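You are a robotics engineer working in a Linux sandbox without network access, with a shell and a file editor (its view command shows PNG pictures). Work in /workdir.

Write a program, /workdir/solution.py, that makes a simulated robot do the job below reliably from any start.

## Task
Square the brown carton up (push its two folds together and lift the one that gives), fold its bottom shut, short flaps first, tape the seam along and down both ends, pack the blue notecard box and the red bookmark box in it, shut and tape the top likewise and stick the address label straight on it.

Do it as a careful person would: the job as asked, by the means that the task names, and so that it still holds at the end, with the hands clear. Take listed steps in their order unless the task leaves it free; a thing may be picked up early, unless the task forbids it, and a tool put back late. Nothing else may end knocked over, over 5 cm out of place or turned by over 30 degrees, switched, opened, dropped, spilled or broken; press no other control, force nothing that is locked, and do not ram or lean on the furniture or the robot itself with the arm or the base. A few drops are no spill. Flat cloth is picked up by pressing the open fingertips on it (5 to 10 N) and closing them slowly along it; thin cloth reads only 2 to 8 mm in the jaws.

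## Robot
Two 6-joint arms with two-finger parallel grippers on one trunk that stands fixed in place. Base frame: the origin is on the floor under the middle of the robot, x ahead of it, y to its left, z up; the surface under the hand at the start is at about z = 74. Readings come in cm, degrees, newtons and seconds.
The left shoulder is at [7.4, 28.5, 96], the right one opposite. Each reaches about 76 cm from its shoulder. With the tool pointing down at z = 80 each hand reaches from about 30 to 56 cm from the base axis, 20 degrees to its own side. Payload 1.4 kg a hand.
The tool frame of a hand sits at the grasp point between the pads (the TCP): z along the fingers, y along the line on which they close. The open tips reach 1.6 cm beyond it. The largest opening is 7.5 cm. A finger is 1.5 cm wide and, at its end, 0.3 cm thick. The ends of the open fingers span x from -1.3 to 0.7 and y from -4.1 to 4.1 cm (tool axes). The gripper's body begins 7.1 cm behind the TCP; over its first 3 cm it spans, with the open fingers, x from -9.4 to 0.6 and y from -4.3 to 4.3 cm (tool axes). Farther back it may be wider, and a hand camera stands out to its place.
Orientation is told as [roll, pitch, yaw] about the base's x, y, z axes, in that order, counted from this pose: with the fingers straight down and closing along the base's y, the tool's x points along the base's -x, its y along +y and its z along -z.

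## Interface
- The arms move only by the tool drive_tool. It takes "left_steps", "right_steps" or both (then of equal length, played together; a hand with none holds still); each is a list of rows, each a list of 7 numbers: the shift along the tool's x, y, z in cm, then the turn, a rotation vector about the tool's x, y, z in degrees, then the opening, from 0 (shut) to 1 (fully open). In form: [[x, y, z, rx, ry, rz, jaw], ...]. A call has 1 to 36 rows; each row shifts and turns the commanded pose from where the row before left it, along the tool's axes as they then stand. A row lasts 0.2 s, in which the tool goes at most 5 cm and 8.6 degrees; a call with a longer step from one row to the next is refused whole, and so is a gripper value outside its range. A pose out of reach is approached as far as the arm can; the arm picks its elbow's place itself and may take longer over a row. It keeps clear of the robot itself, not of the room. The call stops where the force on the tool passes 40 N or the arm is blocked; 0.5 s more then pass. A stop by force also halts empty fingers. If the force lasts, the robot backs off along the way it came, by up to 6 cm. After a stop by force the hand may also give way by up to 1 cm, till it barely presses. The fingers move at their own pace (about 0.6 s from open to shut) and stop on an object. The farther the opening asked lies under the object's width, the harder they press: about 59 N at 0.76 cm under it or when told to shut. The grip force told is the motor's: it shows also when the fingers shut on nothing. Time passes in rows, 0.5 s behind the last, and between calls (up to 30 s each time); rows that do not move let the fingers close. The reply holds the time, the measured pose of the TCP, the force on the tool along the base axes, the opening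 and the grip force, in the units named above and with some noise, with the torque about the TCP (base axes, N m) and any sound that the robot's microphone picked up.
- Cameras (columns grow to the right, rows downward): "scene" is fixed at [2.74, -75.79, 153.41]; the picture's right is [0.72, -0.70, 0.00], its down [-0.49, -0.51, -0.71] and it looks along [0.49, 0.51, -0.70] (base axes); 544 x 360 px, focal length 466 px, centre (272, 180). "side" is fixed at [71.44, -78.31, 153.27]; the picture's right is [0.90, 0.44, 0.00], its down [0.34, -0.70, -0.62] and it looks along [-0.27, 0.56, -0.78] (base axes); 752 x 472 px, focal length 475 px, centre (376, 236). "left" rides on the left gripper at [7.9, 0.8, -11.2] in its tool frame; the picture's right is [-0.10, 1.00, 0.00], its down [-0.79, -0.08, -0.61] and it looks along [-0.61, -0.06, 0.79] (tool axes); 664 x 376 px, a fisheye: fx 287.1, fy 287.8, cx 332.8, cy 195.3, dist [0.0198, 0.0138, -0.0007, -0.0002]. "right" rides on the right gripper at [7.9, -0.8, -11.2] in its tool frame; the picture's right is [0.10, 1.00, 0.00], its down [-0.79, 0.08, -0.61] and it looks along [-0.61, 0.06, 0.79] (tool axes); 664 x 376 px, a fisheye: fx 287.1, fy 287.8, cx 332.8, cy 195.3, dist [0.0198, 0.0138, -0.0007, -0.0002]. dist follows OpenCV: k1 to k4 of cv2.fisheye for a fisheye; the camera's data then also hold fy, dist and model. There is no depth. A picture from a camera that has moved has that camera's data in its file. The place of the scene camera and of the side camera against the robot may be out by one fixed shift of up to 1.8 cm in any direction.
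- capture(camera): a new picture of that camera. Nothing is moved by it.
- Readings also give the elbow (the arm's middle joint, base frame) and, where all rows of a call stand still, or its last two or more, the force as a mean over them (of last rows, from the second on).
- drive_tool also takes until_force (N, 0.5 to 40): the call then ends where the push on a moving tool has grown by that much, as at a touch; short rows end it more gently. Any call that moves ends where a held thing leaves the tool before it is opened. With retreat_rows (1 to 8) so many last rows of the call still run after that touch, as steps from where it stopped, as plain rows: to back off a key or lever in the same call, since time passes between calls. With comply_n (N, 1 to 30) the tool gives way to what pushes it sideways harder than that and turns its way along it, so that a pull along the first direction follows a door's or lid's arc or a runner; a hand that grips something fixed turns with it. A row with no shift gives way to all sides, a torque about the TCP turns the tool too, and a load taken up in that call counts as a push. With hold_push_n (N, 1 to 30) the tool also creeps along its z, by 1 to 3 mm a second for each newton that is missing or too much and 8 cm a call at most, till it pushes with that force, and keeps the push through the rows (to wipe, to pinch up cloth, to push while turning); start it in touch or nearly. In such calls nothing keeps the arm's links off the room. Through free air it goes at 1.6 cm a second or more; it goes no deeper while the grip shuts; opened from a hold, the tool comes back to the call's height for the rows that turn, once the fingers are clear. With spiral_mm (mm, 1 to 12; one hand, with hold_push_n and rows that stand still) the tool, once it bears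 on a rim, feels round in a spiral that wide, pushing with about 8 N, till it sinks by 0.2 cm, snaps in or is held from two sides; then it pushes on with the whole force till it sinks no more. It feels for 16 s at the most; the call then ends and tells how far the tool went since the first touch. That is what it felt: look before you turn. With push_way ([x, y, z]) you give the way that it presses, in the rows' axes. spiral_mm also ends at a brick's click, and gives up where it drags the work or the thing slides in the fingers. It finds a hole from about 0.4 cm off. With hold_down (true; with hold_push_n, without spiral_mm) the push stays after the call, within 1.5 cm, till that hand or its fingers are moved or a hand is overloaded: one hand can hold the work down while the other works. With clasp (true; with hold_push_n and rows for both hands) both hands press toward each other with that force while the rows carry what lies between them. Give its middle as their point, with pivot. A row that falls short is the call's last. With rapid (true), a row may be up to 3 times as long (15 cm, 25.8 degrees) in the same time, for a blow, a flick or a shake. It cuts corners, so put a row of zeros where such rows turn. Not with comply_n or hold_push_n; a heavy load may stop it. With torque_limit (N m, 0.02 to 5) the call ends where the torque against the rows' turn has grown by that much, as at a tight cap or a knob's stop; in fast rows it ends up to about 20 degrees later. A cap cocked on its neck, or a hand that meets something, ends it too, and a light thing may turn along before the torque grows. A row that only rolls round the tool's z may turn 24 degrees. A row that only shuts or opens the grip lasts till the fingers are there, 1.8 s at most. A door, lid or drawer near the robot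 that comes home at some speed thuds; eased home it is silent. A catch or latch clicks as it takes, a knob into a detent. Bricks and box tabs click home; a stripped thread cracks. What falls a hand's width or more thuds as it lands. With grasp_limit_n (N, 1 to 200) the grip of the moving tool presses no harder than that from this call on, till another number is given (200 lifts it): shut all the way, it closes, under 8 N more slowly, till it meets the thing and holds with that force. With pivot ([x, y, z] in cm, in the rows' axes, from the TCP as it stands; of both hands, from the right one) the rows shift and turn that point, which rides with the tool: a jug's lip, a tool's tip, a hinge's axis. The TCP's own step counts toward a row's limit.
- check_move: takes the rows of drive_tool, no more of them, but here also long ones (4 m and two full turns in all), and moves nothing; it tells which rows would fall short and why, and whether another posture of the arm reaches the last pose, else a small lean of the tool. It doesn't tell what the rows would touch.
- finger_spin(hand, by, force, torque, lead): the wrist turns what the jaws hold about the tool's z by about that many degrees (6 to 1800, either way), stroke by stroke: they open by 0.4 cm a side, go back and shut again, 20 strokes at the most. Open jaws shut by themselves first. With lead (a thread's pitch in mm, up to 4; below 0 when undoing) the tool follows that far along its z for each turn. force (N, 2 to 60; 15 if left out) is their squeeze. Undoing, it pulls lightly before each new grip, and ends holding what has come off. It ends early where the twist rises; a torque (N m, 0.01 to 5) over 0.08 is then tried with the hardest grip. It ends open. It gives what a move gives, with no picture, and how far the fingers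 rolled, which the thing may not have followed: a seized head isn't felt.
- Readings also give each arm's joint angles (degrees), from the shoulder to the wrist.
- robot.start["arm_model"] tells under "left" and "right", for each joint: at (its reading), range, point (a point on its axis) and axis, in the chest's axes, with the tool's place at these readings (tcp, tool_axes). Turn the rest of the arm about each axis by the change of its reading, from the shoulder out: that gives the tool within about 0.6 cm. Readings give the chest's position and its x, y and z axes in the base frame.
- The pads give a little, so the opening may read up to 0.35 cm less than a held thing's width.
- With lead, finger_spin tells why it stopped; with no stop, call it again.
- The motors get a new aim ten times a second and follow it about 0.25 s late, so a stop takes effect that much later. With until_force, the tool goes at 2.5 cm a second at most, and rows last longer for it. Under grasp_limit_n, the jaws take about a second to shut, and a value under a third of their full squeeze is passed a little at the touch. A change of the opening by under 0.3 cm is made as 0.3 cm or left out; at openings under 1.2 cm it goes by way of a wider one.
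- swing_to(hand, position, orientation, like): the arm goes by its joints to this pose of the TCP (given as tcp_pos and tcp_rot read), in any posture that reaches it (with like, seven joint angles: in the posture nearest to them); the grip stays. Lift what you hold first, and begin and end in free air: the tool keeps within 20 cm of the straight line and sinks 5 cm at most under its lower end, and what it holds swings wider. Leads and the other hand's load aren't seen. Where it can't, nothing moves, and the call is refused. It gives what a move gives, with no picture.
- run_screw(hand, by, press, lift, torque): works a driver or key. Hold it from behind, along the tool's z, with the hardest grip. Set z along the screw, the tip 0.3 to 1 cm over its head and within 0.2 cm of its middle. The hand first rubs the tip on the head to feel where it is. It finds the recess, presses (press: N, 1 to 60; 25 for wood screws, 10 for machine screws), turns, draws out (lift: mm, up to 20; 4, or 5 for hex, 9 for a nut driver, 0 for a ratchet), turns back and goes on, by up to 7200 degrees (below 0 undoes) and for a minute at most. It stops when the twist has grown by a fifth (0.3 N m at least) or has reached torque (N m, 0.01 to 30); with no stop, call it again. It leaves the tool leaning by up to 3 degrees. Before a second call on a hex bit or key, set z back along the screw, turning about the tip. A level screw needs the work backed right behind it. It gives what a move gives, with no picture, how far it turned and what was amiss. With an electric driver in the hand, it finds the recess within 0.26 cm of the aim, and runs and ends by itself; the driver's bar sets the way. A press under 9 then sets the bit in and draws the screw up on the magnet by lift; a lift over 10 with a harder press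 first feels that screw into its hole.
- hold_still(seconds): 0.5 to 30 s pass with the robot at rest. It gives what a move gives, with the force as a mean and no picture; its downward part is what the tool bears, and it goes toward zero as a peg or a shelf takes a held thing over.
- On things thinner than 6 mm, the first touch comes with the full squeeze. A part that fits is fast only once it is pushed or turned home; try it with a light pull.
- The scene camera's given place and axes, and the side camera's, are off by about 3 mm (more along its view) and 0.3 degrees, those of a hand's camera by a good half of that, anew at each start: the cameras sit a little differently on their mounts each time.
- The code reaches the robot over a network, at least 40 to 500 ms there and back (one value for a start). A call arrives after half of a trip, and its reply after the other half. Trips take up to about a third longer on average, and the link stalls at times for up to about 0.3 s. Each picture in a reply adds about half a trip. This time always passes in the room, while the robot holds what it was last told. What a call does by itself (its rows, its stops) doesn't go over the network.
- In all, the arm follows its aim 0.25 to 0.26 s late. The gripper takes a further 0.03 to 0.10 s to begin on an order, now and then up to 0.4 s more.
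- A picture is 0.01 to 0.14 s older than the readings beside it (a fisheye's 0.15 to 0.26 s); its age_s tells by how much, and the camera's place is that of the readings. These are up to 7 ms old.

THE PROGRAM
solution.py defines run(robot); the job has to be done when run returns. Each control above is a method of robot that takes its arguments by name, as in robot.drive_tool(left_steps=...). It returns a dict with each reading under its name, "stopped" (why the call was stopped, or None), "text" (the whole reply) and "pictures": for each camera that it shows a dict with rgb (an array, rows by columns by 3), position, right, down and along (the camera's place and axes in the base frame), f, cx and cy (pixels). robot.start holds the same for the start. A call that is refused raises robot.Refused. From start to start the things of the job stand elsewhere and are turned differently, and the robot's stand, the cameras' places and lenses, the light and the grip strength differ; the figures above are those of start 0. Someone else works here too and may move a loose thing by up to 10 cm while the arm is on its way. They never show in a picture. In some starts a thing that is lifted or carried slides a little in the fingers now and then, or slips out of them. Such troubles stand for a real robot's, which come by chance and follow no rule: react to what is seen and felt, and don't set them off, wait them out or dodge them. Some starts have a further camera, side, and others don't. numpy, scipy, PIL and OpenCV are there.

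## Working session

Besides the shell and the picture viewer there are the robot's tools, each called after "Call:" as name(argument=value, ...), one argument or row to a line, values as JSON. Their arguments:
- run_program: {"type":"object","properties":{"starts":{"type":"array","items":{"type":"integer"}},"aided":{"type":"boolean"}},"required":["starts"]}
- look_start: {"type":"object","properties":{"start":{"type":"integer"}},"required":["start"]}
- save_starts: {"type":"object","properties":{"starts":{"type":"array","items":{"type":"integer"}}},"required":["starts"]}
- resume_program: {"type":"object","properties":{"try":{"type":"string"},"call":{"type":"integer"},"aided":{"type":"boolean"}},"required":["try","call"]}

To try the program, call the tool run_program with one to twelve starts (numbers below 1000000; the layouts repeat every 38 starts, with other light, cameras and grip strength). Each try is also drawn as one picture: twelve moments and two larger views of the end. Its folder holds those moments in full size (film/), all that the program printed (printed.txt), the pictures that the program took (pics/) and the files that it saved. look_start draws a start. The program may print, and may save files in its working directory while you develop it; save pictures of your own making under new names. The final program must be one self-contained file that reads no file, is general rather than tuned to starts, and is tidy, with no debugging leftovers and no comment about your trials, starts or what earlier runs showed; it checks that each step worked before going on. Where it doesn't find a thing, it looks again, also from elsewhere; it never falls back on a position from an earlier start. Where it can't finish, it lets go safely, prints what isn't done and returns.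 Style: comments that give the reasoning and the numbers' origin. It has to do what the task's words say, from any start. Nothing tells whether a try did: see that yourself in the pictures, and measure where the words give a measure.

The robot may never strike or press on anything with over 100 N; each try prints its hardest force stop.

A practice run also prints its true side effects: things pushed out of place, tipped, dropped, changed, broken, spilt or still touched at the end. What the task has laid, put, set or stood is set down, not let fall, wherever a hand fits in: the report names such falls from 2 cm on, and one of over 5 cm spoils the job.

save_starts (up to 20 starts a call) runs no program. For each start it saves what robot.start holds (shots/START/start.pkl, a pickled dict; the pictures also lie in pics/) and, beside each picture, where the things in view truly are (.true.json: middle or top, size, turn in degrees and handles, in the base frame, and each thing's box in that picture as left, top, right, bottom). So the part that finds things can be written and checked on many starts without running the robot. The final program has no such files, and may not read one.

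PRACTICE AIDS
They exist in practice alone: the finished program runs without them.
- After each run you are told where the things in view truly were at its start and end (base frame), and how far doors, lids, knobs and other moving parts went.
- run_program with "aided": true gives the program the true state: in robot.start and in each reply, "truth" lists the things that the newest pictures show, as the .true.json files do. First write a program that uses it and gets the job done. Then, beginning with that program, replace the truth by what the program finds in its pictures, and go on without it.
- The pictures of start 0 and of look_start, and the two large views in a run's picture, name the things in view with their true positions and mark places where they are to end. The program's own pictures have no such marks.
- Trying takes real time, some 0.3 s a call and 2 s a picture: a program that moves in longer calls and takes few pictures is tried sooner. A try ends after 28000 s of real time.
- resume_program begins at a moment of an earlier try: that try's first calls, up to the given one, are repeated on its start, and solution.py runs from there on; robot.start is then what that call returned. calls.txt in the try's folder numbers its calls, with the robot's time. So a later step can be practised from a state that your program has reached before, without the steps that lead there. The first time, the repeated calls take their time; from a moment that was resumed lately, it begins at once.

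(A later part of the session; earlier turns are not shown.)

Call:
run_program(
  starts=[33],
  aided=true,
)

```text
start 33: the program ran to its end; ended at 11 s after 12 calls; force stops 0; side effects: none; picture: runs/004_start33/film.png
truly, at the start (base frame, cm): brown carton middle [46.6, -14.8, 74.2], turned -90.0 degrees; blue notecard box middle [41.0, 21.1, 75.6], turned 99.0 degrees; brown carton inside top [42.4, -14.8, 81.6], turned -90.0 degrees; red bookmark box middle [41.6, 9.8, 75.3], turned 139.0 degrees; address label middle [56.7, 9.0, 81.5], turned -90.0 degrees; brown carton left bottom flap middle [38.5, -11.5, 74.8], turned to 0.0 degrees (shut 90.0, open 0.0); brown carton front bottom flap middle [38.1, -14.8, 74.2], turned to 0.0 degrees (shut 90.0, open 0.0); brown carton left wall middle [46.6, -11.5, 74.8], turned to 2.0 degrees (shut 90.0, open 0.0); brown carton back bottom flap middle [38.1, -29.2, 75.1], turned to 0.0 degrees (shut 90.0, open 0.0); brown carton back wall middle [46.6, -29.2, 75.1], turned to 178.0 degrees (shut 90.0, open 0.0); brown carton left top flap middle [54.7, -11.5, 74.8], turned to 0.0 degrees (shut 90.0, open 0.0); brown carton front top flap middle [55.1, -14.8, 74.2], turned to 0.0 degrees (shut 90.0, open 0.0); brown carton right wall middle [46.6, -32.5, 74.4], turned to 2.0 degrees (shut 90.0, open 0.0); brown carton back top flap middle [55.1, -29.2, 75.1], turned to 0.0 degrees (shut 90.0, open 0.0); label feeder middle [60.2, 9.0, 77.7], turned -90.0 degrees
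truly, at the end (base frame, cm): brown carton middle [46.6, -14.8, 74.2], turned -90.0 degrees; blue notecard box middle [41.0, 21.1, 75.6], turned 99.0 degrees; brown carton inside top [42.4, -14.8, 81.6], turned -90.0 degrees; red bookmark box middle [41.6, 9.8, 75.3], turned 139.0 degrees; address label middle [56.7, 9.0, 81.5], turned -90.0 degrees; brown carton left bottom flap middle [38.5, -11.5, 74.8], turned to 0.0 degrees (shut 90.0, open 0.0); brown carton front bottom flap middle [38.1, -14.8, 74.2], turned to 0.0 degrees (shut 90.0, open 0.0); brown carton left wall middle [46.6, -11.5, 74.8], turned to 2.0 degrees (shut 90.0, open 0.0); brown carton back bottom flap middle [38.1, -29.2, 75.1], turned to 0.0 degrees (shut 90.0, open 0.0); brown carton back wall middle [46.6, -29.2, 75.1], turned to 178.0 degrees (shut 90.0, open 0.0); brown carton left top flap middle [54.7, -11.5, 74.8], turned to 0.0 degrees (shut 90.0, open 0.0); brown carton front top flap middle [55.1, -14.8, 74.2], turned to 0.0 degrees (shut 90.0, open 0.0); brown carton right wall middle [46.6, -32.5, 74.4], turned to 2.0 degrees (shut 90.0, open 0.0); label feeder middle [60.2, 9.0, 77.7], turned -90.0 degrees; brown carton back top flap middle [55.1, -29.2, 75.1], turned to 0.0 degrees (shut 90.0, open 0.0)
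truly, parts that move: brown carton left bottom flap turns from 90 (shut) to 0 (open) degrees: 0 at the start, 0 to 0 on the way, 0 at the end; brown carton front bottom flap turns from 90 (shut) to 0 (open) degrees: 0 at the start, 0 to 0 on the way, 0 at the end; brown carton left wall turns from 90 (shut) to 0 (open) degrees: 2 at the start, 2 to 2 on the way, 2 at the end; brown carton back bottom flap turns from 90 (shut) to 0 (open) degrees: 0 at the start, 0 to 0 on the way, 0 at the end; brown carton back wall turns from 90 (shut) to 0 (open) degrees: 178 at the start, 178 to 178 on the way, 178 at the end; brown carton left top flap turns from 90 (shut) to 0 (open) degrees: 0 at the start, 0 to 0 on the way, 0 at the end; brown carton front top flap turns from 90 (shut) to 0 (open) degrees: 0 at the start, 0 to 0 on the way, 0 at the end; brown carton right wall turns from 90 (shut) to 0 (open) degrees: 2 at the start, 2 to 2 on the way, 2 at the end
: 'turns', 'axis': [0.0, -1.0, 0.0], 'pivot': [41.8, -29.2, 75.1], 'now': 0.0, 'shut_open': [90.0, 0.0]}, {'name': 'brown carton back wall', 'centre': [46.6, -29.2, 75.1], 'moves': 'turns', 'axis': [-1.0, 0.0, 0.0], 'pivot': [46.6, -39.7, 74.9], 'now': 178.0, 'shut_open': [90.0, 0.0]}, {'name': 'brown carton left top flap', 'centre': [54.7, -11.5, 74.8], 'handles': [[57.6, -11.5, 74.8]], 'moves': 'turns', 'axis': [0.0, 1.0, -0.03], 'pivot': [51.0, -11.5, 74.8], 'now': 0.0, 'shut_open': [90.0, 0.0]}, {'name': 'brown carton front top flap', 'centre': [55.1, -14.8, 74.2], 'handles': [[58.0, -14.8, 74.2]], 'moves': 'turns', 'axis': [0.0, -1.0, 0.0], 'pivot': [51.4, -14.8, 74.2], 'now': 0.0, 'shut_open': [90.0, 0.0]}, {'name': 'brown carton right wall', 'centre': [46.6, -32.5, 74.4], 'moves': 'turns', 'axis': [-1.0, 0.0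, 0.0], 'pivot': [46.6, -25.3, 74.3], 'now': 2.0, 'shut_open': [90.0, 0.0]}, {'name': 'label feeder', 'centre': [60.2, 9.0, 77.7], 'size': [12.0, 11.8, 7.5], 'yaw': -90.0, 'tilt': 0, 'foot_top_z': [74.0, 81.5]}, {'name': 'brown carton back top flap', 'centre': [55.1, -29.2, 75.1], 'handles': [[58.0, -29.2, 75.1]], 'moves': 'turns', 'axis': [0.0, 1.0, 0.0], 'pivot': [51.4, -29.2, 75.1], 'now': 0.0, 'shut_open': [90.0, 0.0]}], 'pictures': {}}
t: 10.9
left_tcp_pos: [31.19, 12.14, 99.09]
left_tcp_rot: [0.2, -0.3, 0.0]
left_wrist_force: [0.8, -0.5, 0.7]
left_mean force: [-0.04, -0.19, 0.04]
left_wrist_torque: [0.0, 0.02, -0.04]
left_grip_width: 7.5
left_gripper_force: 0.0
left_joint angles: [31.2, 16.2, 0.0, 83.6, 80.1, 90.3, 31.2]
left_elbow: [14.01, 25.11, 121.39]
right_tcp_pos: [27.56, -12.05, 95.44]
right_tcp_rot: [-0.1, 0.6, 0.0]
right_wrist_force: [0.6, 1.0, 0.1]
right_mean force: [0.48, 0.5, 0.45]
right_wrist_torque: [0.0, 0.02, 0.01]
right_grip_width: 7.5
right_gripper_force: 0.1
right_joint angles: [34.5, 10.2, 0.0, 99.4, 70.9, 89.7, 34.5]
right_elbow: [11.5, -26.22, 122.02]
chest position: [0.0, 0.01, 96.01]
chest axes: [[1.0, 0.0, 0.0], [0.0, 1.0, 0.0], [0.0, 0.0, 1.0]] ['stopped', 'text', 't', 'left_tcp_pos', 'left_tcp_rot', 'left_wrist_force', 'left_mean force', 'left_wrist_torque', 'left_grip_width', 'left_gripper_force', 'left_joint angles', 'left_elbow', 'right_tcp_pos', 'right_tcp_rot', 'right_wrist_force', 'right_mean force', 'right_wrist_torque', 'right_grip_width', 'right_gripper_force', 'right_joint angles', 'right_elbow', 'chest position', 'chest axes', 'truth', 'pictures']
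taken ['stopped', 'text', 'taken', 'truth', 'pictures']
```

```bash
cd /workdir; ls -R runs/004_start33; cut -c1-500 runs/004_start33/printed.txt | grep -v "'name'" | head -60; cat runs/004_start33/calls.txt; grep -o "^{'stopped.\{600\}" runs/004_start33/printed.txt
```

```text
runs/004_start33:
calls.txt
film
film.png
pics
printed.txt
solution.py

runs/004_start33/film:
00_0s.png
01_0s.png
02_5s.png
03_5s.png
04_5s.png
05_5s.png
06_11s.png
07_11s.png
08_11s.png
09_11s.png
10_11s.png
11_11s.png

runs/004_start33/pics:
000_left.json
000_left.png
000_right.json
000_right.png
000_scene.json
000_scene.png
000_side.json
000_side.png
014_right.json
014_right.png
/workdir/runs/004_start33 True solution.py
['Refused', 'start']
t: 1.1
left_tcp_pos: [31.19, 12.14, 99.09]
left_tcp_rot: [0.2, -0.3, 0.0]
left_wrist_force: [-0.6, 0.3, 0.3]
left_mean force: [0.17, -0.11, -0.17]
left_wrist_torque: [0.0, -0.01, 0.0]
left_grip_width: 7.5
left_gripper_force: 0.0
left_joint angles: [31.2, 16.2, 0.0, 83.6, 80.1, 90.3, 31.2]
left_elbow: [14.0, 25.11, 121.4]
right_tcp_pos: [31.06, -11.86, 95.51]
right_tcp_rot: [0.0, 0.4, 0.0]
right_wrist_force: [-0.3, 0.3, 0.0]
right_mean force: [0.06, -0.27, -0.36]
right_wrist_torque: [0.02, -0.01, 0.02]
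right_grip_width: 7.5
right_gripper_force: 0.2
right_joint angles: [31.5, 16.7, 0.0, 91.1, 72.5, 89.8, 31.5]
right_elbow: [14.2, -24.99, 121.31]
right joints allow a turn about the tool's z of: [80.0, -160.0]
chest position: [0.0, 0.01, 96.01]
chest axes: [[1.0, 0.0, 0.0], [0.0, 1.0, 0.0], [0.0, 0.0, 1.0]]
['stopped', 'text', 't', 'left_tcp_pos', 'left_tcp_rot', 'left_wrist_force', 'left_mean force', 'left_wrist_torque', 'left_grip_width', 'left_gripper_force', 'left_joint angles', 'left_elbow', 'right_tcp_pos', 'right_tcp_rot', 'right_wrist_force', 'right_mean force', 'right_wrist_torque', 'right_grip_width', 'right_gripper_force', 'right_joint angles', 'right_elbow', "right joints allow a turn about the tool's z of", 'chest position', 'chest axes', 'truth', 'pictures'] []
2.1 [34.92, -11.82, 95.54] [0.0, 0.4, 0.0] [-3.2, -2.0, -1.7] []
3.2 [38.89, -11.77, 95.48] [0.0, 0.3, 0.0] [-2.6, -1.7, -1.3] []
4.4 [42.96, -11.73, 95.56] [0.0, 0.3, 0.0] [-4.7, -1.5, -1.7] []
5.3 [43.34, -11.72, 95.46] [0.0, 0.2, 0.0] [-0.8, -0.6, -0.7] []
6.4 [39.69, -11.94, 95.34] [0.0, 0.3, -0.1] [3.4, 1.4, 0.8] []
7.5 [35.63, -12.0, 95.31] [-0.1, 0.5, 0.1] [2.1, 1.0, 1.0] []
8.6 [31.51, -12.07, 95.37] [-0.1, 0.5, 0.0] [1.8, 0.1, 0.5] []
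9.6 [27.55, -12.04, 95.45] [-0.1, 0.5, 0.0] [1.2, 0.5, 0.7] []
t: 10.9
left_tcp_pos: [31.19, 12.14, 99.09]
left_tcp_rot: [0.2, -0.3, 0.0]
left_wrist_force: [0.8, -0.5, 0.7]
left_mean force: [-0.04, -0.19, 0.04]
left_wrist_torque: [0.0, 0.02, -0.04]
left_grip_width: 7.5
left_gripper_force: 0.0
left_joint angles: [31.2, 16.2, 0.0, 83.6, 80.1, 90.3, 31.2]
left_elbow: [14.01, 25.11, 121.39]
right_tcp_pos: [27.56, -12.05, 95.44]
right_tcp_rot: [-0.1, 0.6, 0.0]
right_wrist_force: [0.6, 1.0, 0.1]
right_mean force: [0.48, 0.5, 0.45]
right_wrist_torque: [0.0, 0.02, 0.01]
right_grip_width: 7.5
right_gripper_force: 0.1
right_joint angles: [34.5, 10.2, 0.0, 99.4, 70.9, 89.7, 34.5]
right_elbow: [11.5, -26.22, 122.02]
chest position: [0.0, 0.01, 96.01]
chest axes: [[1.0, 0.0, 0.0], [0.0, 1.0, 0.0], [0.0, 0.0, 1.0]] ['stopped', 'text', 't', 'left_tcp_pos', 'left_tcp_rot', 'left_wrist_force', 'left_mean force', 'left_wrist_torque', 'left_grip_width', 'left_gripper_force', 'left_joint angles', 'left_elbow', 'right_tcp_pos', 'right_tcp_rot', 'right_wrist_force', 'right_mean force', 'right_wrist_torque', 'right_grip_width', 'right_gripper_force', 'right_joint angles', 'right_elbow', 'chest position', 'chest axes', 'truth', 'pictures']
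taken ['stopped', 'text', 'taken', 'truth', 'pictures']
1 1.1 s drive_tool
2 2.1 s drive_tool
3 3.2 s drive_tool
4 4.4 s drive_tool
5 5.3 s drive_tool
6 6.4 s drive_tool
7 7.5 s drive_tool
8 8.6 s drive_tool
9 9.6 s drive_tool
10 9.8 s check_move
11 10.9 s hold_still
12 11.1 s capture
{'stopped': None, 'text': 'right hand would fall short: row 1 (row 1: joint 4 at its end (1 is at the shoulder); short by 33.8 cm and 0.0 degrees; no clear posture reaches the last pose from here)', 'right hand would fall short': 'row 1 (row 1: joint 4 at its end (1 is at the shoulder); short by 33.8 cm and 0.0 degrees; no clear posture reaches the last pose from here)', 'truth': [{'name': 'brown carton', 'centre': [46.6, -14.8, 74.2], 'size': [21.0, 9.6, 0.4], 'yaw': -90.0, 'tilt': 0, 'foot_top_z': [74.0, 74.3]}, {'name': 'blue notecard box', 'centre': [41.0, 21.1, 75.6], 'size': [5.4, 9.6, 3.2], 'yaw
```

```bash
cd /workdir; cat > dev/lib.py <<'E'
import os, sys, json, pickle, numpy as np, cv2
from scipy.spatial.transform import Rotation as Ro, Slerp
np.set_printoptions(precision=2, suppress=True, linewidth=160)
R0=np.diag([-1.,1,-1])
def A(*a): return np.array(a if len(a)>1 else a[0],float)
def unit(v): v=np.asarray(v,float); return v/np.linalg.norm(v)
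def rpy2R(r): return Ro.from_euler('xyz',r,degrees=True).as_matrix()@R0
def R2rpy(R): return Ro.from_matrix(R@R0).as_euler('xyz',degrees=True)
def rot(axis,deg): return Ro.from_rotvec(unit(axis)*np.radians(deg)).as_matrix()
def rv(R): return np.degrees(Ro.from_matrix(R).as_rotvec())
X,Y,Z=np.eye(3)
def frame(z,x=None,y=None):
    z=unit(z)
    if x is not None:
        x=unit(A(x)-z*(z@A(x))); y=np.cross(z,x)
    else:
        y=unit(A(y)-z*(z@A(y))); x=np.cross(y,z)
    return np.c_[x,y,z]
def rodr(k,a):
    K=np.array([[0,-k[2],k[1]],[k[2],0,-k[0]],[-k[1],k[0],0]])
    return np.eye(3)+np.sin(a)*K+(1-np.cos(a))*K@K
IDX=[0,1,3,4,5,6]
class Kin:
    def __init__(s,m):
        s.at=A(m['at'])[IDX]; s.rng=A(m['range'])[IDX]
        s.pt=A(m['point'])[IDX]+[0,0,96]; s.ax=A(m['axis'])[IDX]; s.ax/=np.linalg.norm(s.ax,axis=1)[:,None]
        s.tcp=A(m['tcp'])+[0,0,96]; s.R=Ro.from_matrix(A(m['tool_axes']).T).as_matrix()
    def fk(s,q,full=False):
        R=np.eye(3); t=np.zeros(3); P=[];AX=[]
        for i in range(6):
            P.append(R@s.pt[i]+t); AX.append(R@s.ax[i])
            Ri=rodr(s.ax[i],np.radians(q[i]-s.at[i]))
            t=t+R@(s.pt[i]-Ri@s.pt[i]); R=R@Ri
        if full: return R@s.tcp+t,R@s.R,A(P),A(AX)
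        return R@s.tcp+t,R@s.R
    def jac(s,q):
        p,R,P,AX=s.fk(q,True)
        return p,R,np.r_[np.cross(AX,p-P).T,AX.T]
    def ik(s,p,R,q0,margin=1.,it=60):
        q=A(q0).copy(); W=A(1,1,1,20,20,20)
        for k in range(it):
            pc,Rc,J=s.jac(q)
            e=np.r_[p-pc,np.radians(rv(R@Rc.T))]*W
            if np.linalg.norm(e)<0.01: break
            J=J*W[:,None]
            d=np.degrees(np.linalg.solve(J.T@J+0.5*np.eye(6),J.T@e))
            d*=min(1,20/max(1e-9,abs(d).max()))
            q=np.clip(q+d,s.rng[:,0]+margin,s.rng[:,1]-margin)
        return q,np.linalg.norm(e)
def project(cam,P):
    d=np.atleast_2d(A(P))-cam['position']
    x,y,z=d@cam['right'],d@cam['down'],d@cam['along']
    if cam.get('model')=='fisheye':
        r=np.hypot(x,y)+1e-12; th=np.arctan2(r,z); k=cam['dist']
        td=th*(1+k[0]*th**2+k[1]*th**4+k[2]*th**6+k[3]*th**8)
        return np.c_[cam['cx']+cam['f']*td*x/r,cam['cy']+cam['fy']*td*y/r]
    return np.c_[cam['cx']+cam['f']*x/z,cam['cy']+cam['f']*y/z]
def rays(cam,uv):
    uv=np.atleast_2d(A(uv))
    x=(uv[:,0]-cam['cx'])/cam['f']; y=(uv[:,1]-cam['cy'])/cam.get('fy',cam['f'])
    if cam.get('model')=='fisheye':
        td=np.hypot(x,y)+1e-12; th=td.copy(); k=cam['dist']
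        for _ in range(8): th=td/(1+k[0]*th**2+k[1]*th**4+k[2]*th**6+k[3]*th**8)
        x,y,z=np.sin(th)*x/td,np.sin(th)*y/td,np.cos(th)
    else: z=np.ones_like(x)
    d=np.outer(x,cam['right'])+np.outer(y,cam['down'])+np.outer(z,cam['along'])
    return d/np.linalg.norm(d,axis=1)[:,None]
def onplane(cam,uv,z):
    d=rays(cam,uv); return cam['position']+d*((z-cam['position'][2])/d[:,2])[:,None]
def loadcam(path):
    c=json.load(open(path+'.json'))
    c={k:(A(v) if isinstance(v,list) else v) for k,v in c.items()}
    c['rgb']=cv2.imread(path+'.png')[:,:,::-1].copy(); return c
def warp(cam,o,u,v,w,h,ppc):
    """picture of the plane o+a*u+b*v, a in 0..w (columns), b in 0..h (rows)"""
    a,b=np.meshgrid(np.arange(int(w*ppc))/ppc,np.arange(int(h*ppc))/ppc)
    P=A(o)+a.reshape(-1,1)*A(u)+b.reshape(-1,1)*A(v)
    m=project(cam,P).reshape(a.shape+(2,)).astype('f4')
    return cv2.remap(cam['rgb'],m[...,0],m[...,1],cv2.INTER_CUBIC)
def save(p,im): cv2.imwrite(p,np.ascontiguousarray(im[:,:,::-1]))
class Bot:
    def __init__(s,robot,model=None):
        s.robot=robot; s.r=robot.start; s.n=0
        model=robot.start.get('arm_model') or pickle.load(open('/workdir/shots/0/start.pkl','rb'))['arm_model']
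        s.kin={h:Kin(model[h]) for h in('left','right')}
        s.cmd={h:s.pose(h) for h in s.kin}
        s.jaw={h:min(1,s.r[h+'_grip_width']/7.5) for h in s.kin}
        s.T={}; s.upd(s.r)
    def upd(s,r):
        for t in r.get('truth',[]): s.T[t['name']]=t
        if 't' in r: s.r=r
        return r
    def pose(s,h): return A(s.r[h+'_tcp_pos']),rpy2R(s.r[h+'_tcp_rot'])
    def q(s,h): return A(s.r[h+'_joint angles'])[IDX]
    def cap(s,c): return s.upd(s.robot.capture(camera=c))['pictures'][c]
    def show(s,tag='',hands=('left','right')):
        for h in hands:
            r=s.r; print(f"{tag} t={r['t']} {h[0]} p={A(r[h+'_tcp_pos'])} r={A(r[h+'_tcp_rot'])} err={s.pose(h)[0]-s.cmd[h][0]} F={A(r[h+'_wrist_force'])} w={r[h+'_grip_width']} q={s.q(h)}", r['stopped'] or '')
    def swing(s,h,p,R,like=None):
        kw={} if like is None else {'like':[float(v) for v in np.insert(like,2,0)]}
        s.upd(s.robot.swing_to(hand=h,position=[float(v) for v in p],orientation=[float(v) for v in R2rpy(R)],**kw))
        s.cmd[h]=(A(p),R); return s.r
    def path(s,paths,step=3.,turn=7.,**kw):
        """paths: hand -> list of (p,R[,jaw]); lists of equal length are played together"""
        hs=list(paths); n=len(paths[hs[0]]); seq={h:[] for h in hs}
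        cur={h:(s.cmd[h][0],s.cmd[h][1],s.jaw[h]) for h in hs}
        for i in range(n):
            nxt={h:(A(paths[h][i][0]),paths[h][i][1],paths[h][i][2] if len(paths[h][i])>2 else cur[h][2]) for h in hs}
            k=max(1,max(int(np.ceil(max(np.linalg.norm(nxt[h][0]-cur[h][0])/step,np.linalg.norm(rv(cur[h][1].T@nxt[h][1]))/turn)-1e-6)) for h in hs))
            for h in hs:
                w=Ro.from_matrix(cur[h][1].T@nxt[h][1]).as_rotvec()
                for j in range(1,k+1):
                    seq[h].append((cur[h][0]+(nxt[h][0]-cur[h][0])*j/k,cur[h][1]@Ro.from_rotvec(w*j/k).as_matrix(),nxt[h][2]))
            cur=nxt
        N=len(seq[hs[0]])
        for a in range(0,N,36):
            args={}
            for h in hs:
                p,R=s.cmd[h]; rows=[]
                for p2,R2,j in seq[h][a:a+36]:
                    rows.append([float(v) for v in(*(R.T@(p2-p)),*rv(R.T@R2),j)]); p,R=p2,R2
                args[h+'_steps']=rows; s.cmd[h]=(p,R); s.jaw[h]=j
            r=s.upd(s.robot.drive_tool(**args,**kw))
            short=[k for k in r if 'short' in k]
            if short: print('SHORT',[(k,r[k]) for k in short])
            if r['stopped'] or short:
                for h in hs: s.cmd[h]=s.pose(h)
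                break
        return s.r
    def go(s,h,p=None,R=None,jaw=None,**kw):
        return s.path({h:[(s.cmd[h][0] if p is None else p,s.cmd[h][1] if R is None else R,s.jaw[h] if jaw is None else jaw)]},**kw)
CAMP={'left':A(7.9,0.8,-11.2),'right':A(7.9,-0.8,-11.2)}
CAMA={'left':unit([-0.61,-0.06,0.79]),'right':unit([-0.61,0.06,0.79])}
E
cat > /tmp/a.py <<'E'
import sys; sys.path.insert(0,'/workdir/dev')
from lib import *
for s in (33,30,14):
    print([t for f in('left','right','side','scene') for t in json.load(open(f'/workdir/shots/{s}/pics/000_{f}.true.json'))['things'] if 'gun' in t['name']])
ims=[]
for s in (33,30):
  for c in('scene','side'):
    cam=loadcam(f'/workdir/shots/{s}/pics/000_{c}')
    ims.append(warp(cam,(100,60,74),(0,-1,0),(-1,0,0),140,90,5))
save('/workdir/v/a.png',np.vstack([np.hstack(ims[:2]),np.hstack(ims[2:])]))
E
python3 /tmp/a.py
```

```text
[]
[{'name': 'red tape gun', 'centre': [49.5, -42.6, 76.9], 'size': [30.7, 12.5, 5.8], 'yaw': 10.0, 'tilt': 0, 'foot_top_z': [74.0, 79.8], 'handles': [[40.6, -45.9, 76.9]], 'box': [21, 182, 121, 293]}, {'name': 'red tape gun', 'centre': [49.5, -42.6, 76.9], 'size': [30.7, 12.5, 5.8], 'yaw': 10.0, 'tilt': 0, 'foot_top_z': [74.0, 79.8], 'handles': [[40.6, -45.9, 76.9]], 'box': [49, 76, 171, 262]}, {'name': 'red tape gun', 'centre': [49.5, -42.6, 76.9], 'size': [30.7, 12.5, 5.8], 'yaw': 10.0, 'tilt': 0, 'foot_top_z': [74.0, 79.8], 'handles': [[40.6, -45.9, 76.9]], 'box': [277, 95, 365, 139]}, {'name': 'red tape gun', 'centre': [49.5, -42.6, 76.9], 'size': [30.7, 12.5, 5.8], 'yaw': 10.0, 'tilt': 0, 'foot_top_z': [74.0, 79.8], 'handles': [[40.6, -45.9, 76.9]], 'box': [338, 297, 448, 360]}]
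[{'name': 'red tape gun', 'centre': [49.5, -52.6, 76.9], 'size': [30.7, 12.5, 5.8], 'yaw': 10.0, 'tilt': 0, 'foot_top_z': [74.0, 79.8], 'handles': [[40.6, -55.9, 76.9]], 'box': [-8, 188, 56, 277]}, {'name': 'red tape gun', 'centre': [49.5, -52.6, 76.9], 'size': [30.7, 12.5, 5.8], 'yaw': 10.0, 'tilt': 0, 'foot_top_z': [74.0, 79.8], 'handles': [[40.6, -55.9, 76.9]], 'box': [41, 58, 164, 261]}, {'name': 'red tape gun', 'centre': [49.5, -52.6, 76.9], 'size': [30.7, 12.5, 5.8], 'yaw': 10.0, 'tilt': 0, 'foot_top_z': [74.0, 79.8], 'handles': [[40.6, -55.9, 76.9]], 'box': [411, 127, 475, 159]}, {'name': 'red tape gun', 'centre': [49.5, -52.6, 76.9], 'size': [30.7, 12.5, 5.8], 'yaw': 10.0, 'tilt': 0, 'foot_top_z': [74.0, 79.8], 'handles': [[40.6, -55.9, 76.9]], 'box': [280, 69, 386, 115]}]
```

View /workdir/v/a.png

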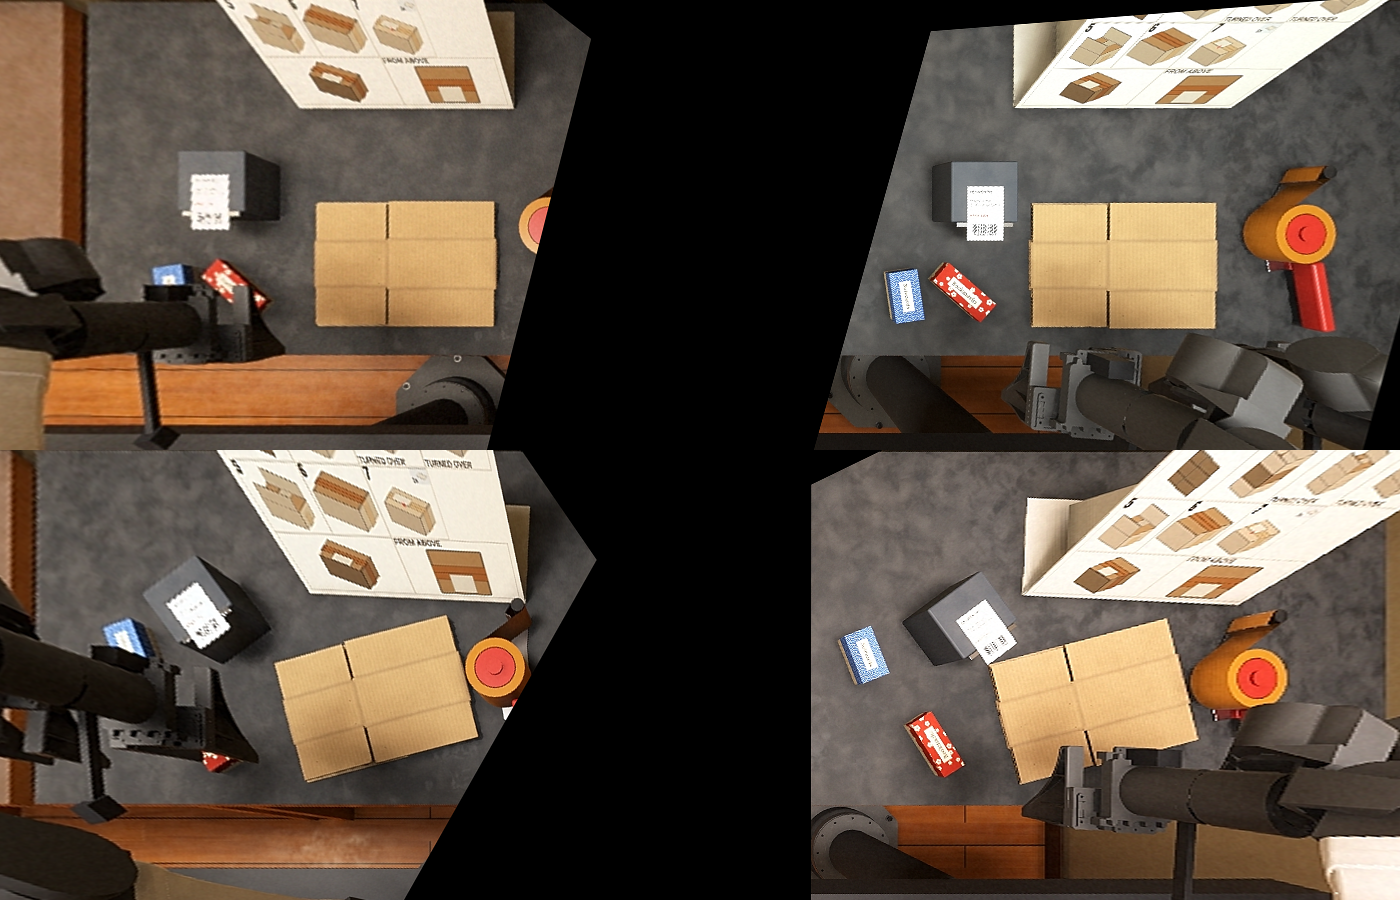

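```bash
cd /workdir; cat >> dev/lib.py <<'E'
def view_pose(b,h,campos,target,rolls=range(-180,180,15),q0=None):
    """tool pose that puts the hand camera at campos, looking at target; best roll by joint margins"""
    k=b.kin[h]; al=unit(A(target)-A(campos)); best=None
    a=CAMA[h]; F=frame(a,y=Y)
    base=frame(al,y=np.cross(Z,al) if abs(al[2])<0.99 else Y)
    for r in rolls:
        R=rot(al,r)@base@F.T; p=A(campos)-R@CAMP[h]
        sh=A(6,30 if h=='left' else -30); az=np.degrees(np.arctan2(p[1]-sh[1],p[0]-sh[0]))*(-1 if h=='left' else 1)
        q,e=k.ik(p,R,A(az,20,90,20,90,0))
        if e<0.05:
            m=np.minimum(q-k.rng[:,0],k.rng[:,1]-q).min()
            sc=min(m,20)-abs(r)*0.05
            if best is None or sc>best[0]: best=(sc,p,R,q,r)
    return best
E
cat > solution.py <<'E'
import sys; sys.path.insert(0,'/workdir/dev')
from lib import *
def run(robot):
    b=Bot(robot)
    b.swing('left',A(30,35,100),rpy2R([0,-20,0])); b.show()
    for cp,tg in [((58,-22,112),(86,-22,90)),((64,-12,108),(89,-12,92)),((64,-32,108),(89,-32,92)),((60,-22,102),(82,-22,80)),
        ((45,-52,105),(50,-52,76)),((40,-34,97),(55,-52,76)),((42,-68,97),(55,-52,76)),((52,-48,100),(58,-52,76))]:
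        v=view_pose(b,'right',cp,tg)
        if v is None: print('no',cp); continue
        print(cp,v[1],v[3],v[4])
        try: b.swing('right',v[1],v[2],v[3])
        except robot.Refused as e: print(e); continue
        b.show('',['right']); b.cap('right')
    b.cap('side'); b.cap('scene')
    print(b.T.get('red tape gun'))
E
```

```text
(no output)
```

Call:
run_program(
  starts=[33],
  aided=true,
)

```text
start 33: the program ran to its end; ended at 18 s after 17 calls; force stops 0; side effects: none; picture: runs/005_start33/film.png
truly, at the start (base frame, cm): brown carton middle [46.6, -14.8, 74.2], turned -90.0 degrees; blue notecard box middle [41.0, 21.1, 75.6], turned 99.0 degrees; brown carton inside top [42.4, -14.8, 81.6], turned -90.0 degrees; red bookmark box middle [41.6, 9.8, 75.3], turned 139.0 degrees; address label middle [56.7, 9.0, 81.5], turned -90.0 degrees; brown carton left bottom flap middle [38.5, -11.5, 74.8], turned to 0.0 degrees (shut 90.0, open 0.0); brown carton front bottom flap middle [38.1, -14.8, 74.2], turned to 0.0 degrees (shut 90.0, open 0.0); brown carton left wall middle [46.6, -11.5, 74.8], turned to 2.0 degrees (shut 90.0, open 0.0); brown carton back bottom flap middle [38.1, -29.2, 75.1], turned to 0.0 degrees (shut 90.0, open 0.0); brown carton back wall middle [46.6, -29.2, 75.1], turned to 178.0 degrees (shut 90.0, open 0.0); brown carton left top flap middle [54.7, -11.5, 74.8], turned to 0.0 degrees (shut 90.0, open 0.0); brown carton front top flap middle [55.1, -14.8, 74.2], turned to 0.0 degrees (shut 90.0, open 0.0); brown carton right wall middle [46.6, -32.5, 74.4], turned to 2.0 degrees (shut 90.0, open 0.0); brown carton back top flap middle [55.1, -29.2, 75.1], turned to 0.0 degrees (shut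 90.0, open 0.0); label feeder middle [60.2, 9.0, 77.7], turned -90.0 degrees
truly, at the end (base frame, cm): brown carton middle [46.6, -14.8, 74.2], turned -90.0 degrees; blue notecard box middle [41.0, 21.1, 75.6], turned 99.0 degrees; brown carton inside top [42.4, -14.8, 81.6], turned -90.0 degrees; red bookmark box middle [41.6, 9.8, 75.3], turned 139.0 degrees; address label middle [56.7, 9.0, 81.5], turned -90.0 degrees; red tape gun middle [49.5, -52.6, 76.9], turned 10.0 degrees; brown carton right top flap middle [54.7, -32.5, 74.4], turned to -0.0 degrees (shut 90.0, open 0.0); brown carton right wall middle [46.6, -32.5, 74.4], turned to 2.0 degrees (shut 90.0, open 0.0); brown carton back top flap middle [55.1, -29.2, 75.1], turned to 0.0 degrees (shut 90.0, open 0.0); brown carton back wall middle [46.6, -29.2, 75.1], turned to 178.0 degrees (shut 90.0, open 0.0); brown carton right bottom flap middle [38.5, -32.5, 74.4], turned to -0.0 degrees (shut 90.0, open 0.0); brown carton back bottom flap middle [38.1, -29.2, 75.1], turned to 0.0 degrees (shut 90.0, open 0.0); brown carton front top flap middle [55.1, -14.8, 74.2], turned to 0.0 degrees (shut 90.0, open 0.0); brown carton left top flap middle [54.7, -11.5, 74.8], turned to 0.0 degrees (shut 90.0, open 0.0); brown carton front bottom flap middle [38.1, -14.8, 74.2], turned to 0.0 degrees (shut 90.0, open 0.0); brown carton left wall middle [46.6, -11.5, 74.8], turned to 2.0 degrees (shut 90.0, open 0.0)
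truly, parts that move: brown carton left bottom flap turns from 90 (shut) to 0 (open) degrees: 0 at the start, 0 to 0 on the way, 0 at the end; brown carton front bottom flap turns from 90 (shut) to 0 (open) degrees: 0 at the start, 0 to 0 on the way, 0 at the end; brown carton left wall turns from 90 (shut) to 0 (open) degrees: 2 at the start, 2 to 2 on the way, 2 at the end; brown carton back bottom flap turns from 90 (shut) to 0 (open) degrees: 0 at the start, 0 to 0 on the way, 0 at the end; brown carton back wall turns from 90 (shut) to 0 (open) degrees: 178 at the start, 178 to 178 on the way, 178 at the end; brown carton left top flap turns from 90 (shut) to 0 (open) degrees: 0 at the start, 0 to 0 on the way, 0 at the end; brown carton front top flap turns from 90 (shut) to 0 (open) degrees: 0 at the start, 0 to 0 on the way, 0 at the end; brown carton right wall turns from 90 (shut) to 0 (open) degrees: 2 at the start, 2 to 2 on the way, 2 at the end
 t=1.4 l p=[30.02 35.01 99.99] r=[  0.3 -19.8   0.1] err=[ 0.02  0.01 -0.01] F=[ 1.7 -0.6  1.3] w=7.5 q=[-12.3 -14.3 112.3  62.5  86.1 -11.5] 
 t=1.4 r p=[ 31.07 -11.87  95.52] r=[0.  0.4 0. ] err=[ 0.01 -0.01  0.01] F=[ 0.6 -0.1  0.5] w=7.5 q=[31.5 16.7 91.1 72.5 89.8 31.5] 
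(58, -22, 112) [ 68.89 -22.57 103.66] [ 21.44  59.24  41.09  23.76 144.21 -93.93] -105
 t=3.4 r p=[ 68.86 -22.52 104.43] r=[-67.8  30.1  64.3] err=[-0.03  0.05  0.77] F=[-3.1 -0.2 -0.2] w=7.5 q=[ 21.5  58.9  40.   24.9 143.9 -93.7] 
no (64, -12, 108)
(64, -32, 108) [ 75.65 -32.57 100.75] [  10.12   75.74   21.08   14.18  134.85 -104.05] -105
 t=5.4 r p=[ 75.56 -33.32 100.38] r=[-72.4  28.7  61.1] err=[-0.09 -0.75 -0.37] F=[-2.6 -0.8  1.2] w=7.5 q=[   9.5   76.5   19.8   15.8  134.9 -103.9] 
(60, -22, 102) [ 69.68 -21.41  92.28] [-5.1  72.87 26.   42.78 49.05 84.94] 90
 t=8.1 r p=[ 69.64 -21.32  92.18] r=[ 48.1  27.1 -62.9] err=[-0.04  0.09 -0.1 ] F=[-4.3  0.5 -0.7] w=7.5 q=[-5.  72.7 26.5 42.6 49.2 84.9] 
(45, -52, 105) [ 47.06 -52.52  91.44] [-12.86  48.12  63.43  68.47 124.56 -68.69] -60
 t=10.4 r p=[ 46.87 -52.55  91.16] r=[-13.6  31.7  51.7] err=[-0.19 -0.03 -0.28] F=[-0.7 -0.9 -0.3] w=7.5 q=[-13.1  48.1  63.9  68.3 124.2 -68.6] 
(40, -34, 97) [ 46.27 -41.56  87.4 ] [-16.32  36.64  79.23  56.98  98.05  35.72] 0
 t=12.4 r p=[ 46.31 -41.46  87.13] r=[ -2.5 -10.2 -51.8] err=[ 0.04  0.1  -0.27] F=[-0.9  0.  -1.1] w=7.5 q=[-16.2  37.2  79.1  57.   98.   35.4] 
(42, -68, 97) [ 47.94 -60.97  86.82] [-33.86  47.63  63.33  56.47  83.   -93.11] -15
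 t=14.6 r p=[ 47.82 -61.03  87.03] r=[-13.2  -6.   60.4] err=[-0.12 -0.06  0.21] F=[-3.   2.1 -0.9] w=7.5 q=[-33.9  47.2  63.7  56.3  83.1 -92.8] 
(52, -48, 100) [ 55.59 -49.68  86.86] [-36.59  56.39  61.84  50.71  51.71  86.4 ] 90
 t=17.1 r p=[ 55.72 -49.63  87.08] r=[  16.9   36.2 -113.3] err=[0.13 0.05 0.22] F=[ 2.5 -3.1 -0.2] w=7.5 q=[-36.4  56.3  61.5  50.9  51.9  86.4] 
{'name': 'red tape gun', 'centre': [49.5, -52.6, 76.9], 'size': [30.7, 12.5, 5.8], 'yaw': 10.0, 'tilt': 0, 'foot_top_z': [74.0, 79.8], 'handles': [[40.6, -55.9, 76.9]]}
```

```bash
cd /workdir; ls runs/005_start33/pics | grep png; cat > /tmp/a.py <<'E'
import sys,glob; sys.path.insert(0,'/workdir/dev')
from lib import *
fs=sorted(glob.glob('/workdir/runs/005_start33/pics/0*_right.png'))[1:]
ims=[loadcam(f[:-4])['rgb'] for f in fs]
print(fs)
save('/workdir/v/a.png',np.vstack([np.hstack(ims[:2]),np.hstack([ims[2],ims[2]*0])]))
save('/workdir/v/b.png',cv2.resize(np.vstack([np.hstack(ims[3:5]),np.hstack(ims[5:7])]),None,fx=1.4,fy=1.4,interpolation=cv2.INTER_CUBIC))
E
python3 /tmp/a.py
```

```text
000_left.png
000_right.png
000_scene.png
000_side.png
003_right.png
006_right.png
008_right.png
011_right.png
013_right.png
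015_right.png
018_right.png
019_side.png
020_scene.png
['/workdir/runs/005_start33/pics/003_right.png', '/workdir/runs/005_start33/pics/006_right.png', '/workdir/runs/005_start33/pics/008_right.png', '/workdir/runs/005_start33/pics/011_right.png', '/workdir/runs/005_start33/pics/013_right.png', '/workdir/runs/005_start33/pics/015_right.png', '/workdir/runs/005_start33/pics/018_right.png']
```

View /workdir/v/a.png

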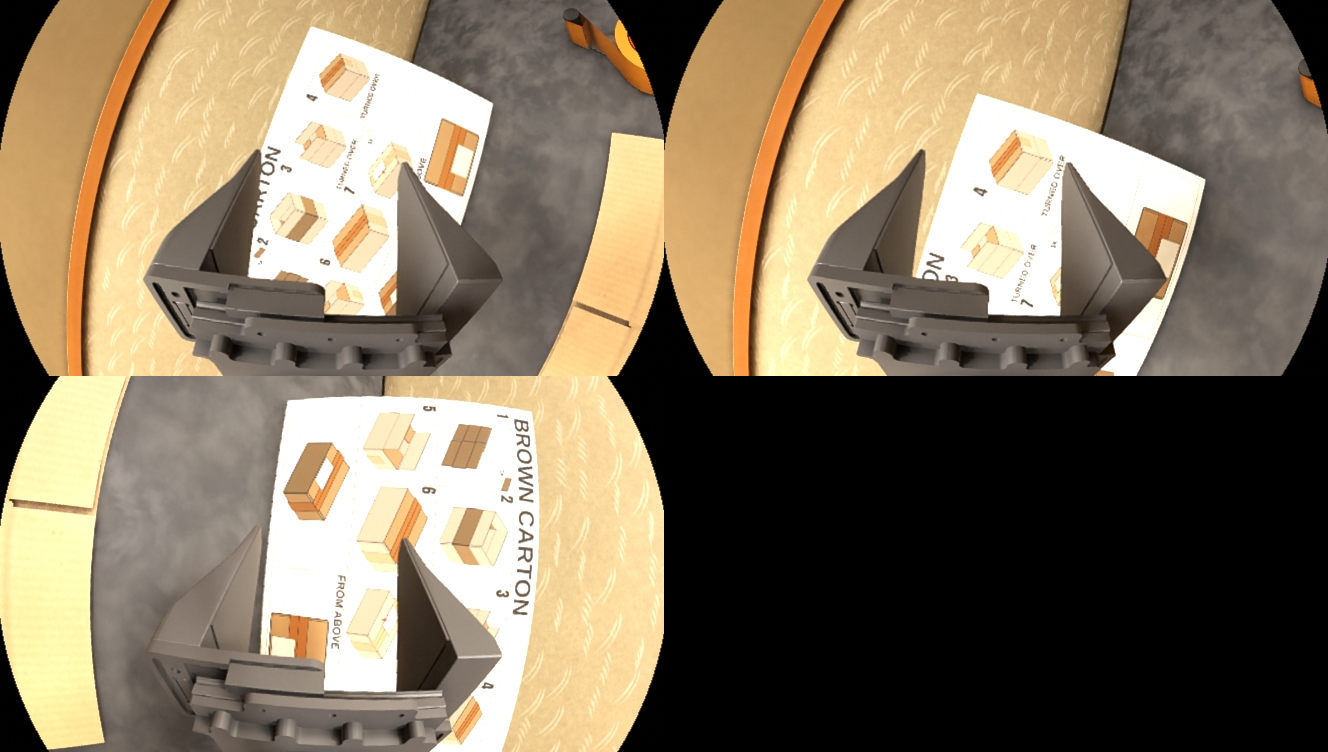

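View /workdir/v/b.png

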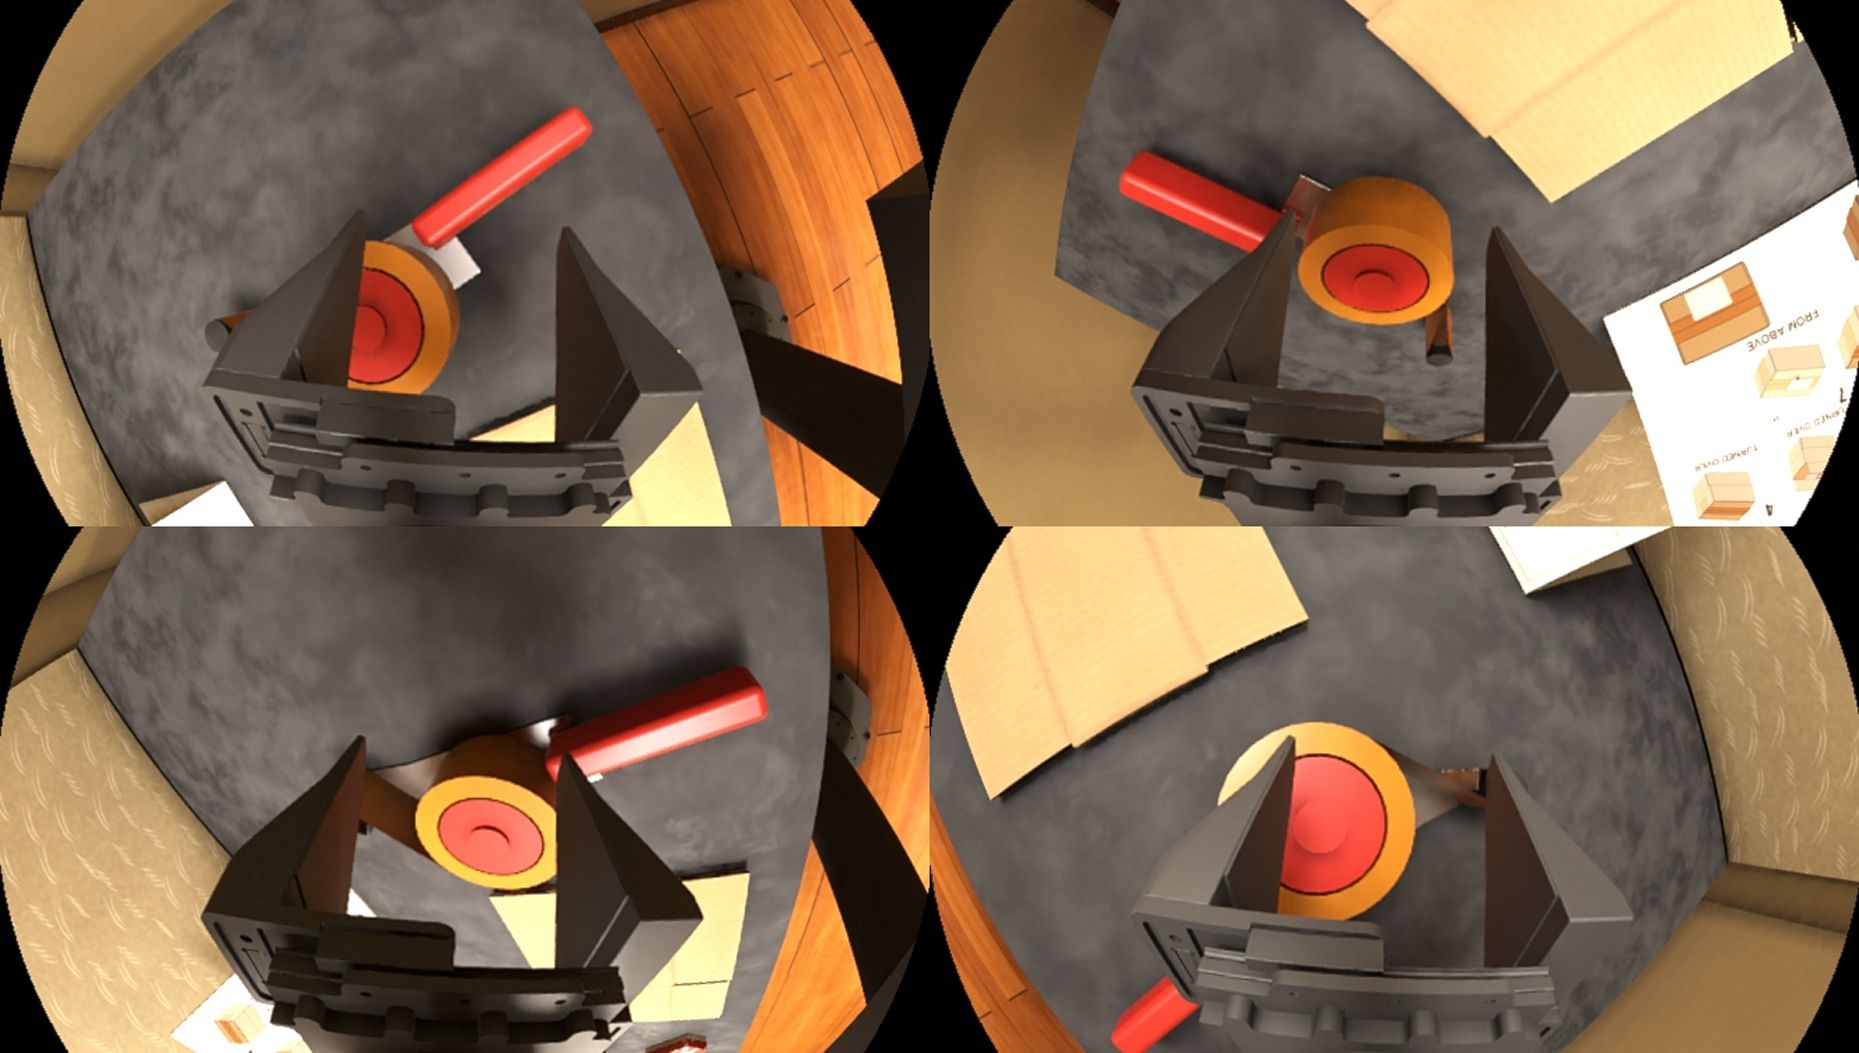

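```bash
cd /workdir; python3 - <<'E'
s=open('dev/lib.py').read()
s=s.replace("def view_pose(b,h,campos,target,rolls=range(-180,180,15),q0=None):","def view_pose(b,h,campos,target,rolls=range(-180,180,15),q0=None,a=None):").replace("a=CAMA[h]; F=","a=unit([-0.25,0,0.97]) if a is None else a; F=")
open('dev/lib.py','w').write(s)
E
cat > solution.py <<'E'
import sys; sys.path.insert(0,'/workdir/dev')
from lib import *
def run(robot):
    b=Bot(robot)
    b.swing('left',A(30,35,100),rpy2R([0,-20,0]))
    N=(62,-54,77)
    for cp,tg in [((60,-12,103),(88,-12,90)),((60,-30,103),(88,-30,90)),((62,-22,100),(82,-22,79)),
        ((60,-54,95),N),((54,-38,89),N),((52,-68,89),N),((64,-42,91),N),((64,-64,92),N),((45,-42,93),(44,-54,77)),((45,-66,92),(44,-54,77)),((45,-54,96),(45,-54,77))]:
        v=view_pose(b,'right',cp,tg)
        if v is None: print('no',cp); continue
        print(cp,v[1],v[3],v[4])
        if v[1][2]<81.5: print('low'); continue
        try: b.swing('right',v[1],v[2],v[3])
        except robot.Refused as e: print(e); continue
        b.robot.hold_still(seconds=0.5); b.cap('right')
E
cat > /tmp/a.py <<'E'
import sys,glob; sys.path.insert(0,'/workdir/dev')
from lib import *
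ims=[]
for s in (33,30):
    cam=loadcam(f'/workdir/shots/{s}/pics/000_side')
    print(cam['position'])
E
python3 /tmp/a.py
```

```text
[ 56.66  52.95 154.26]
[ 43.09  66.67 147.55]
```

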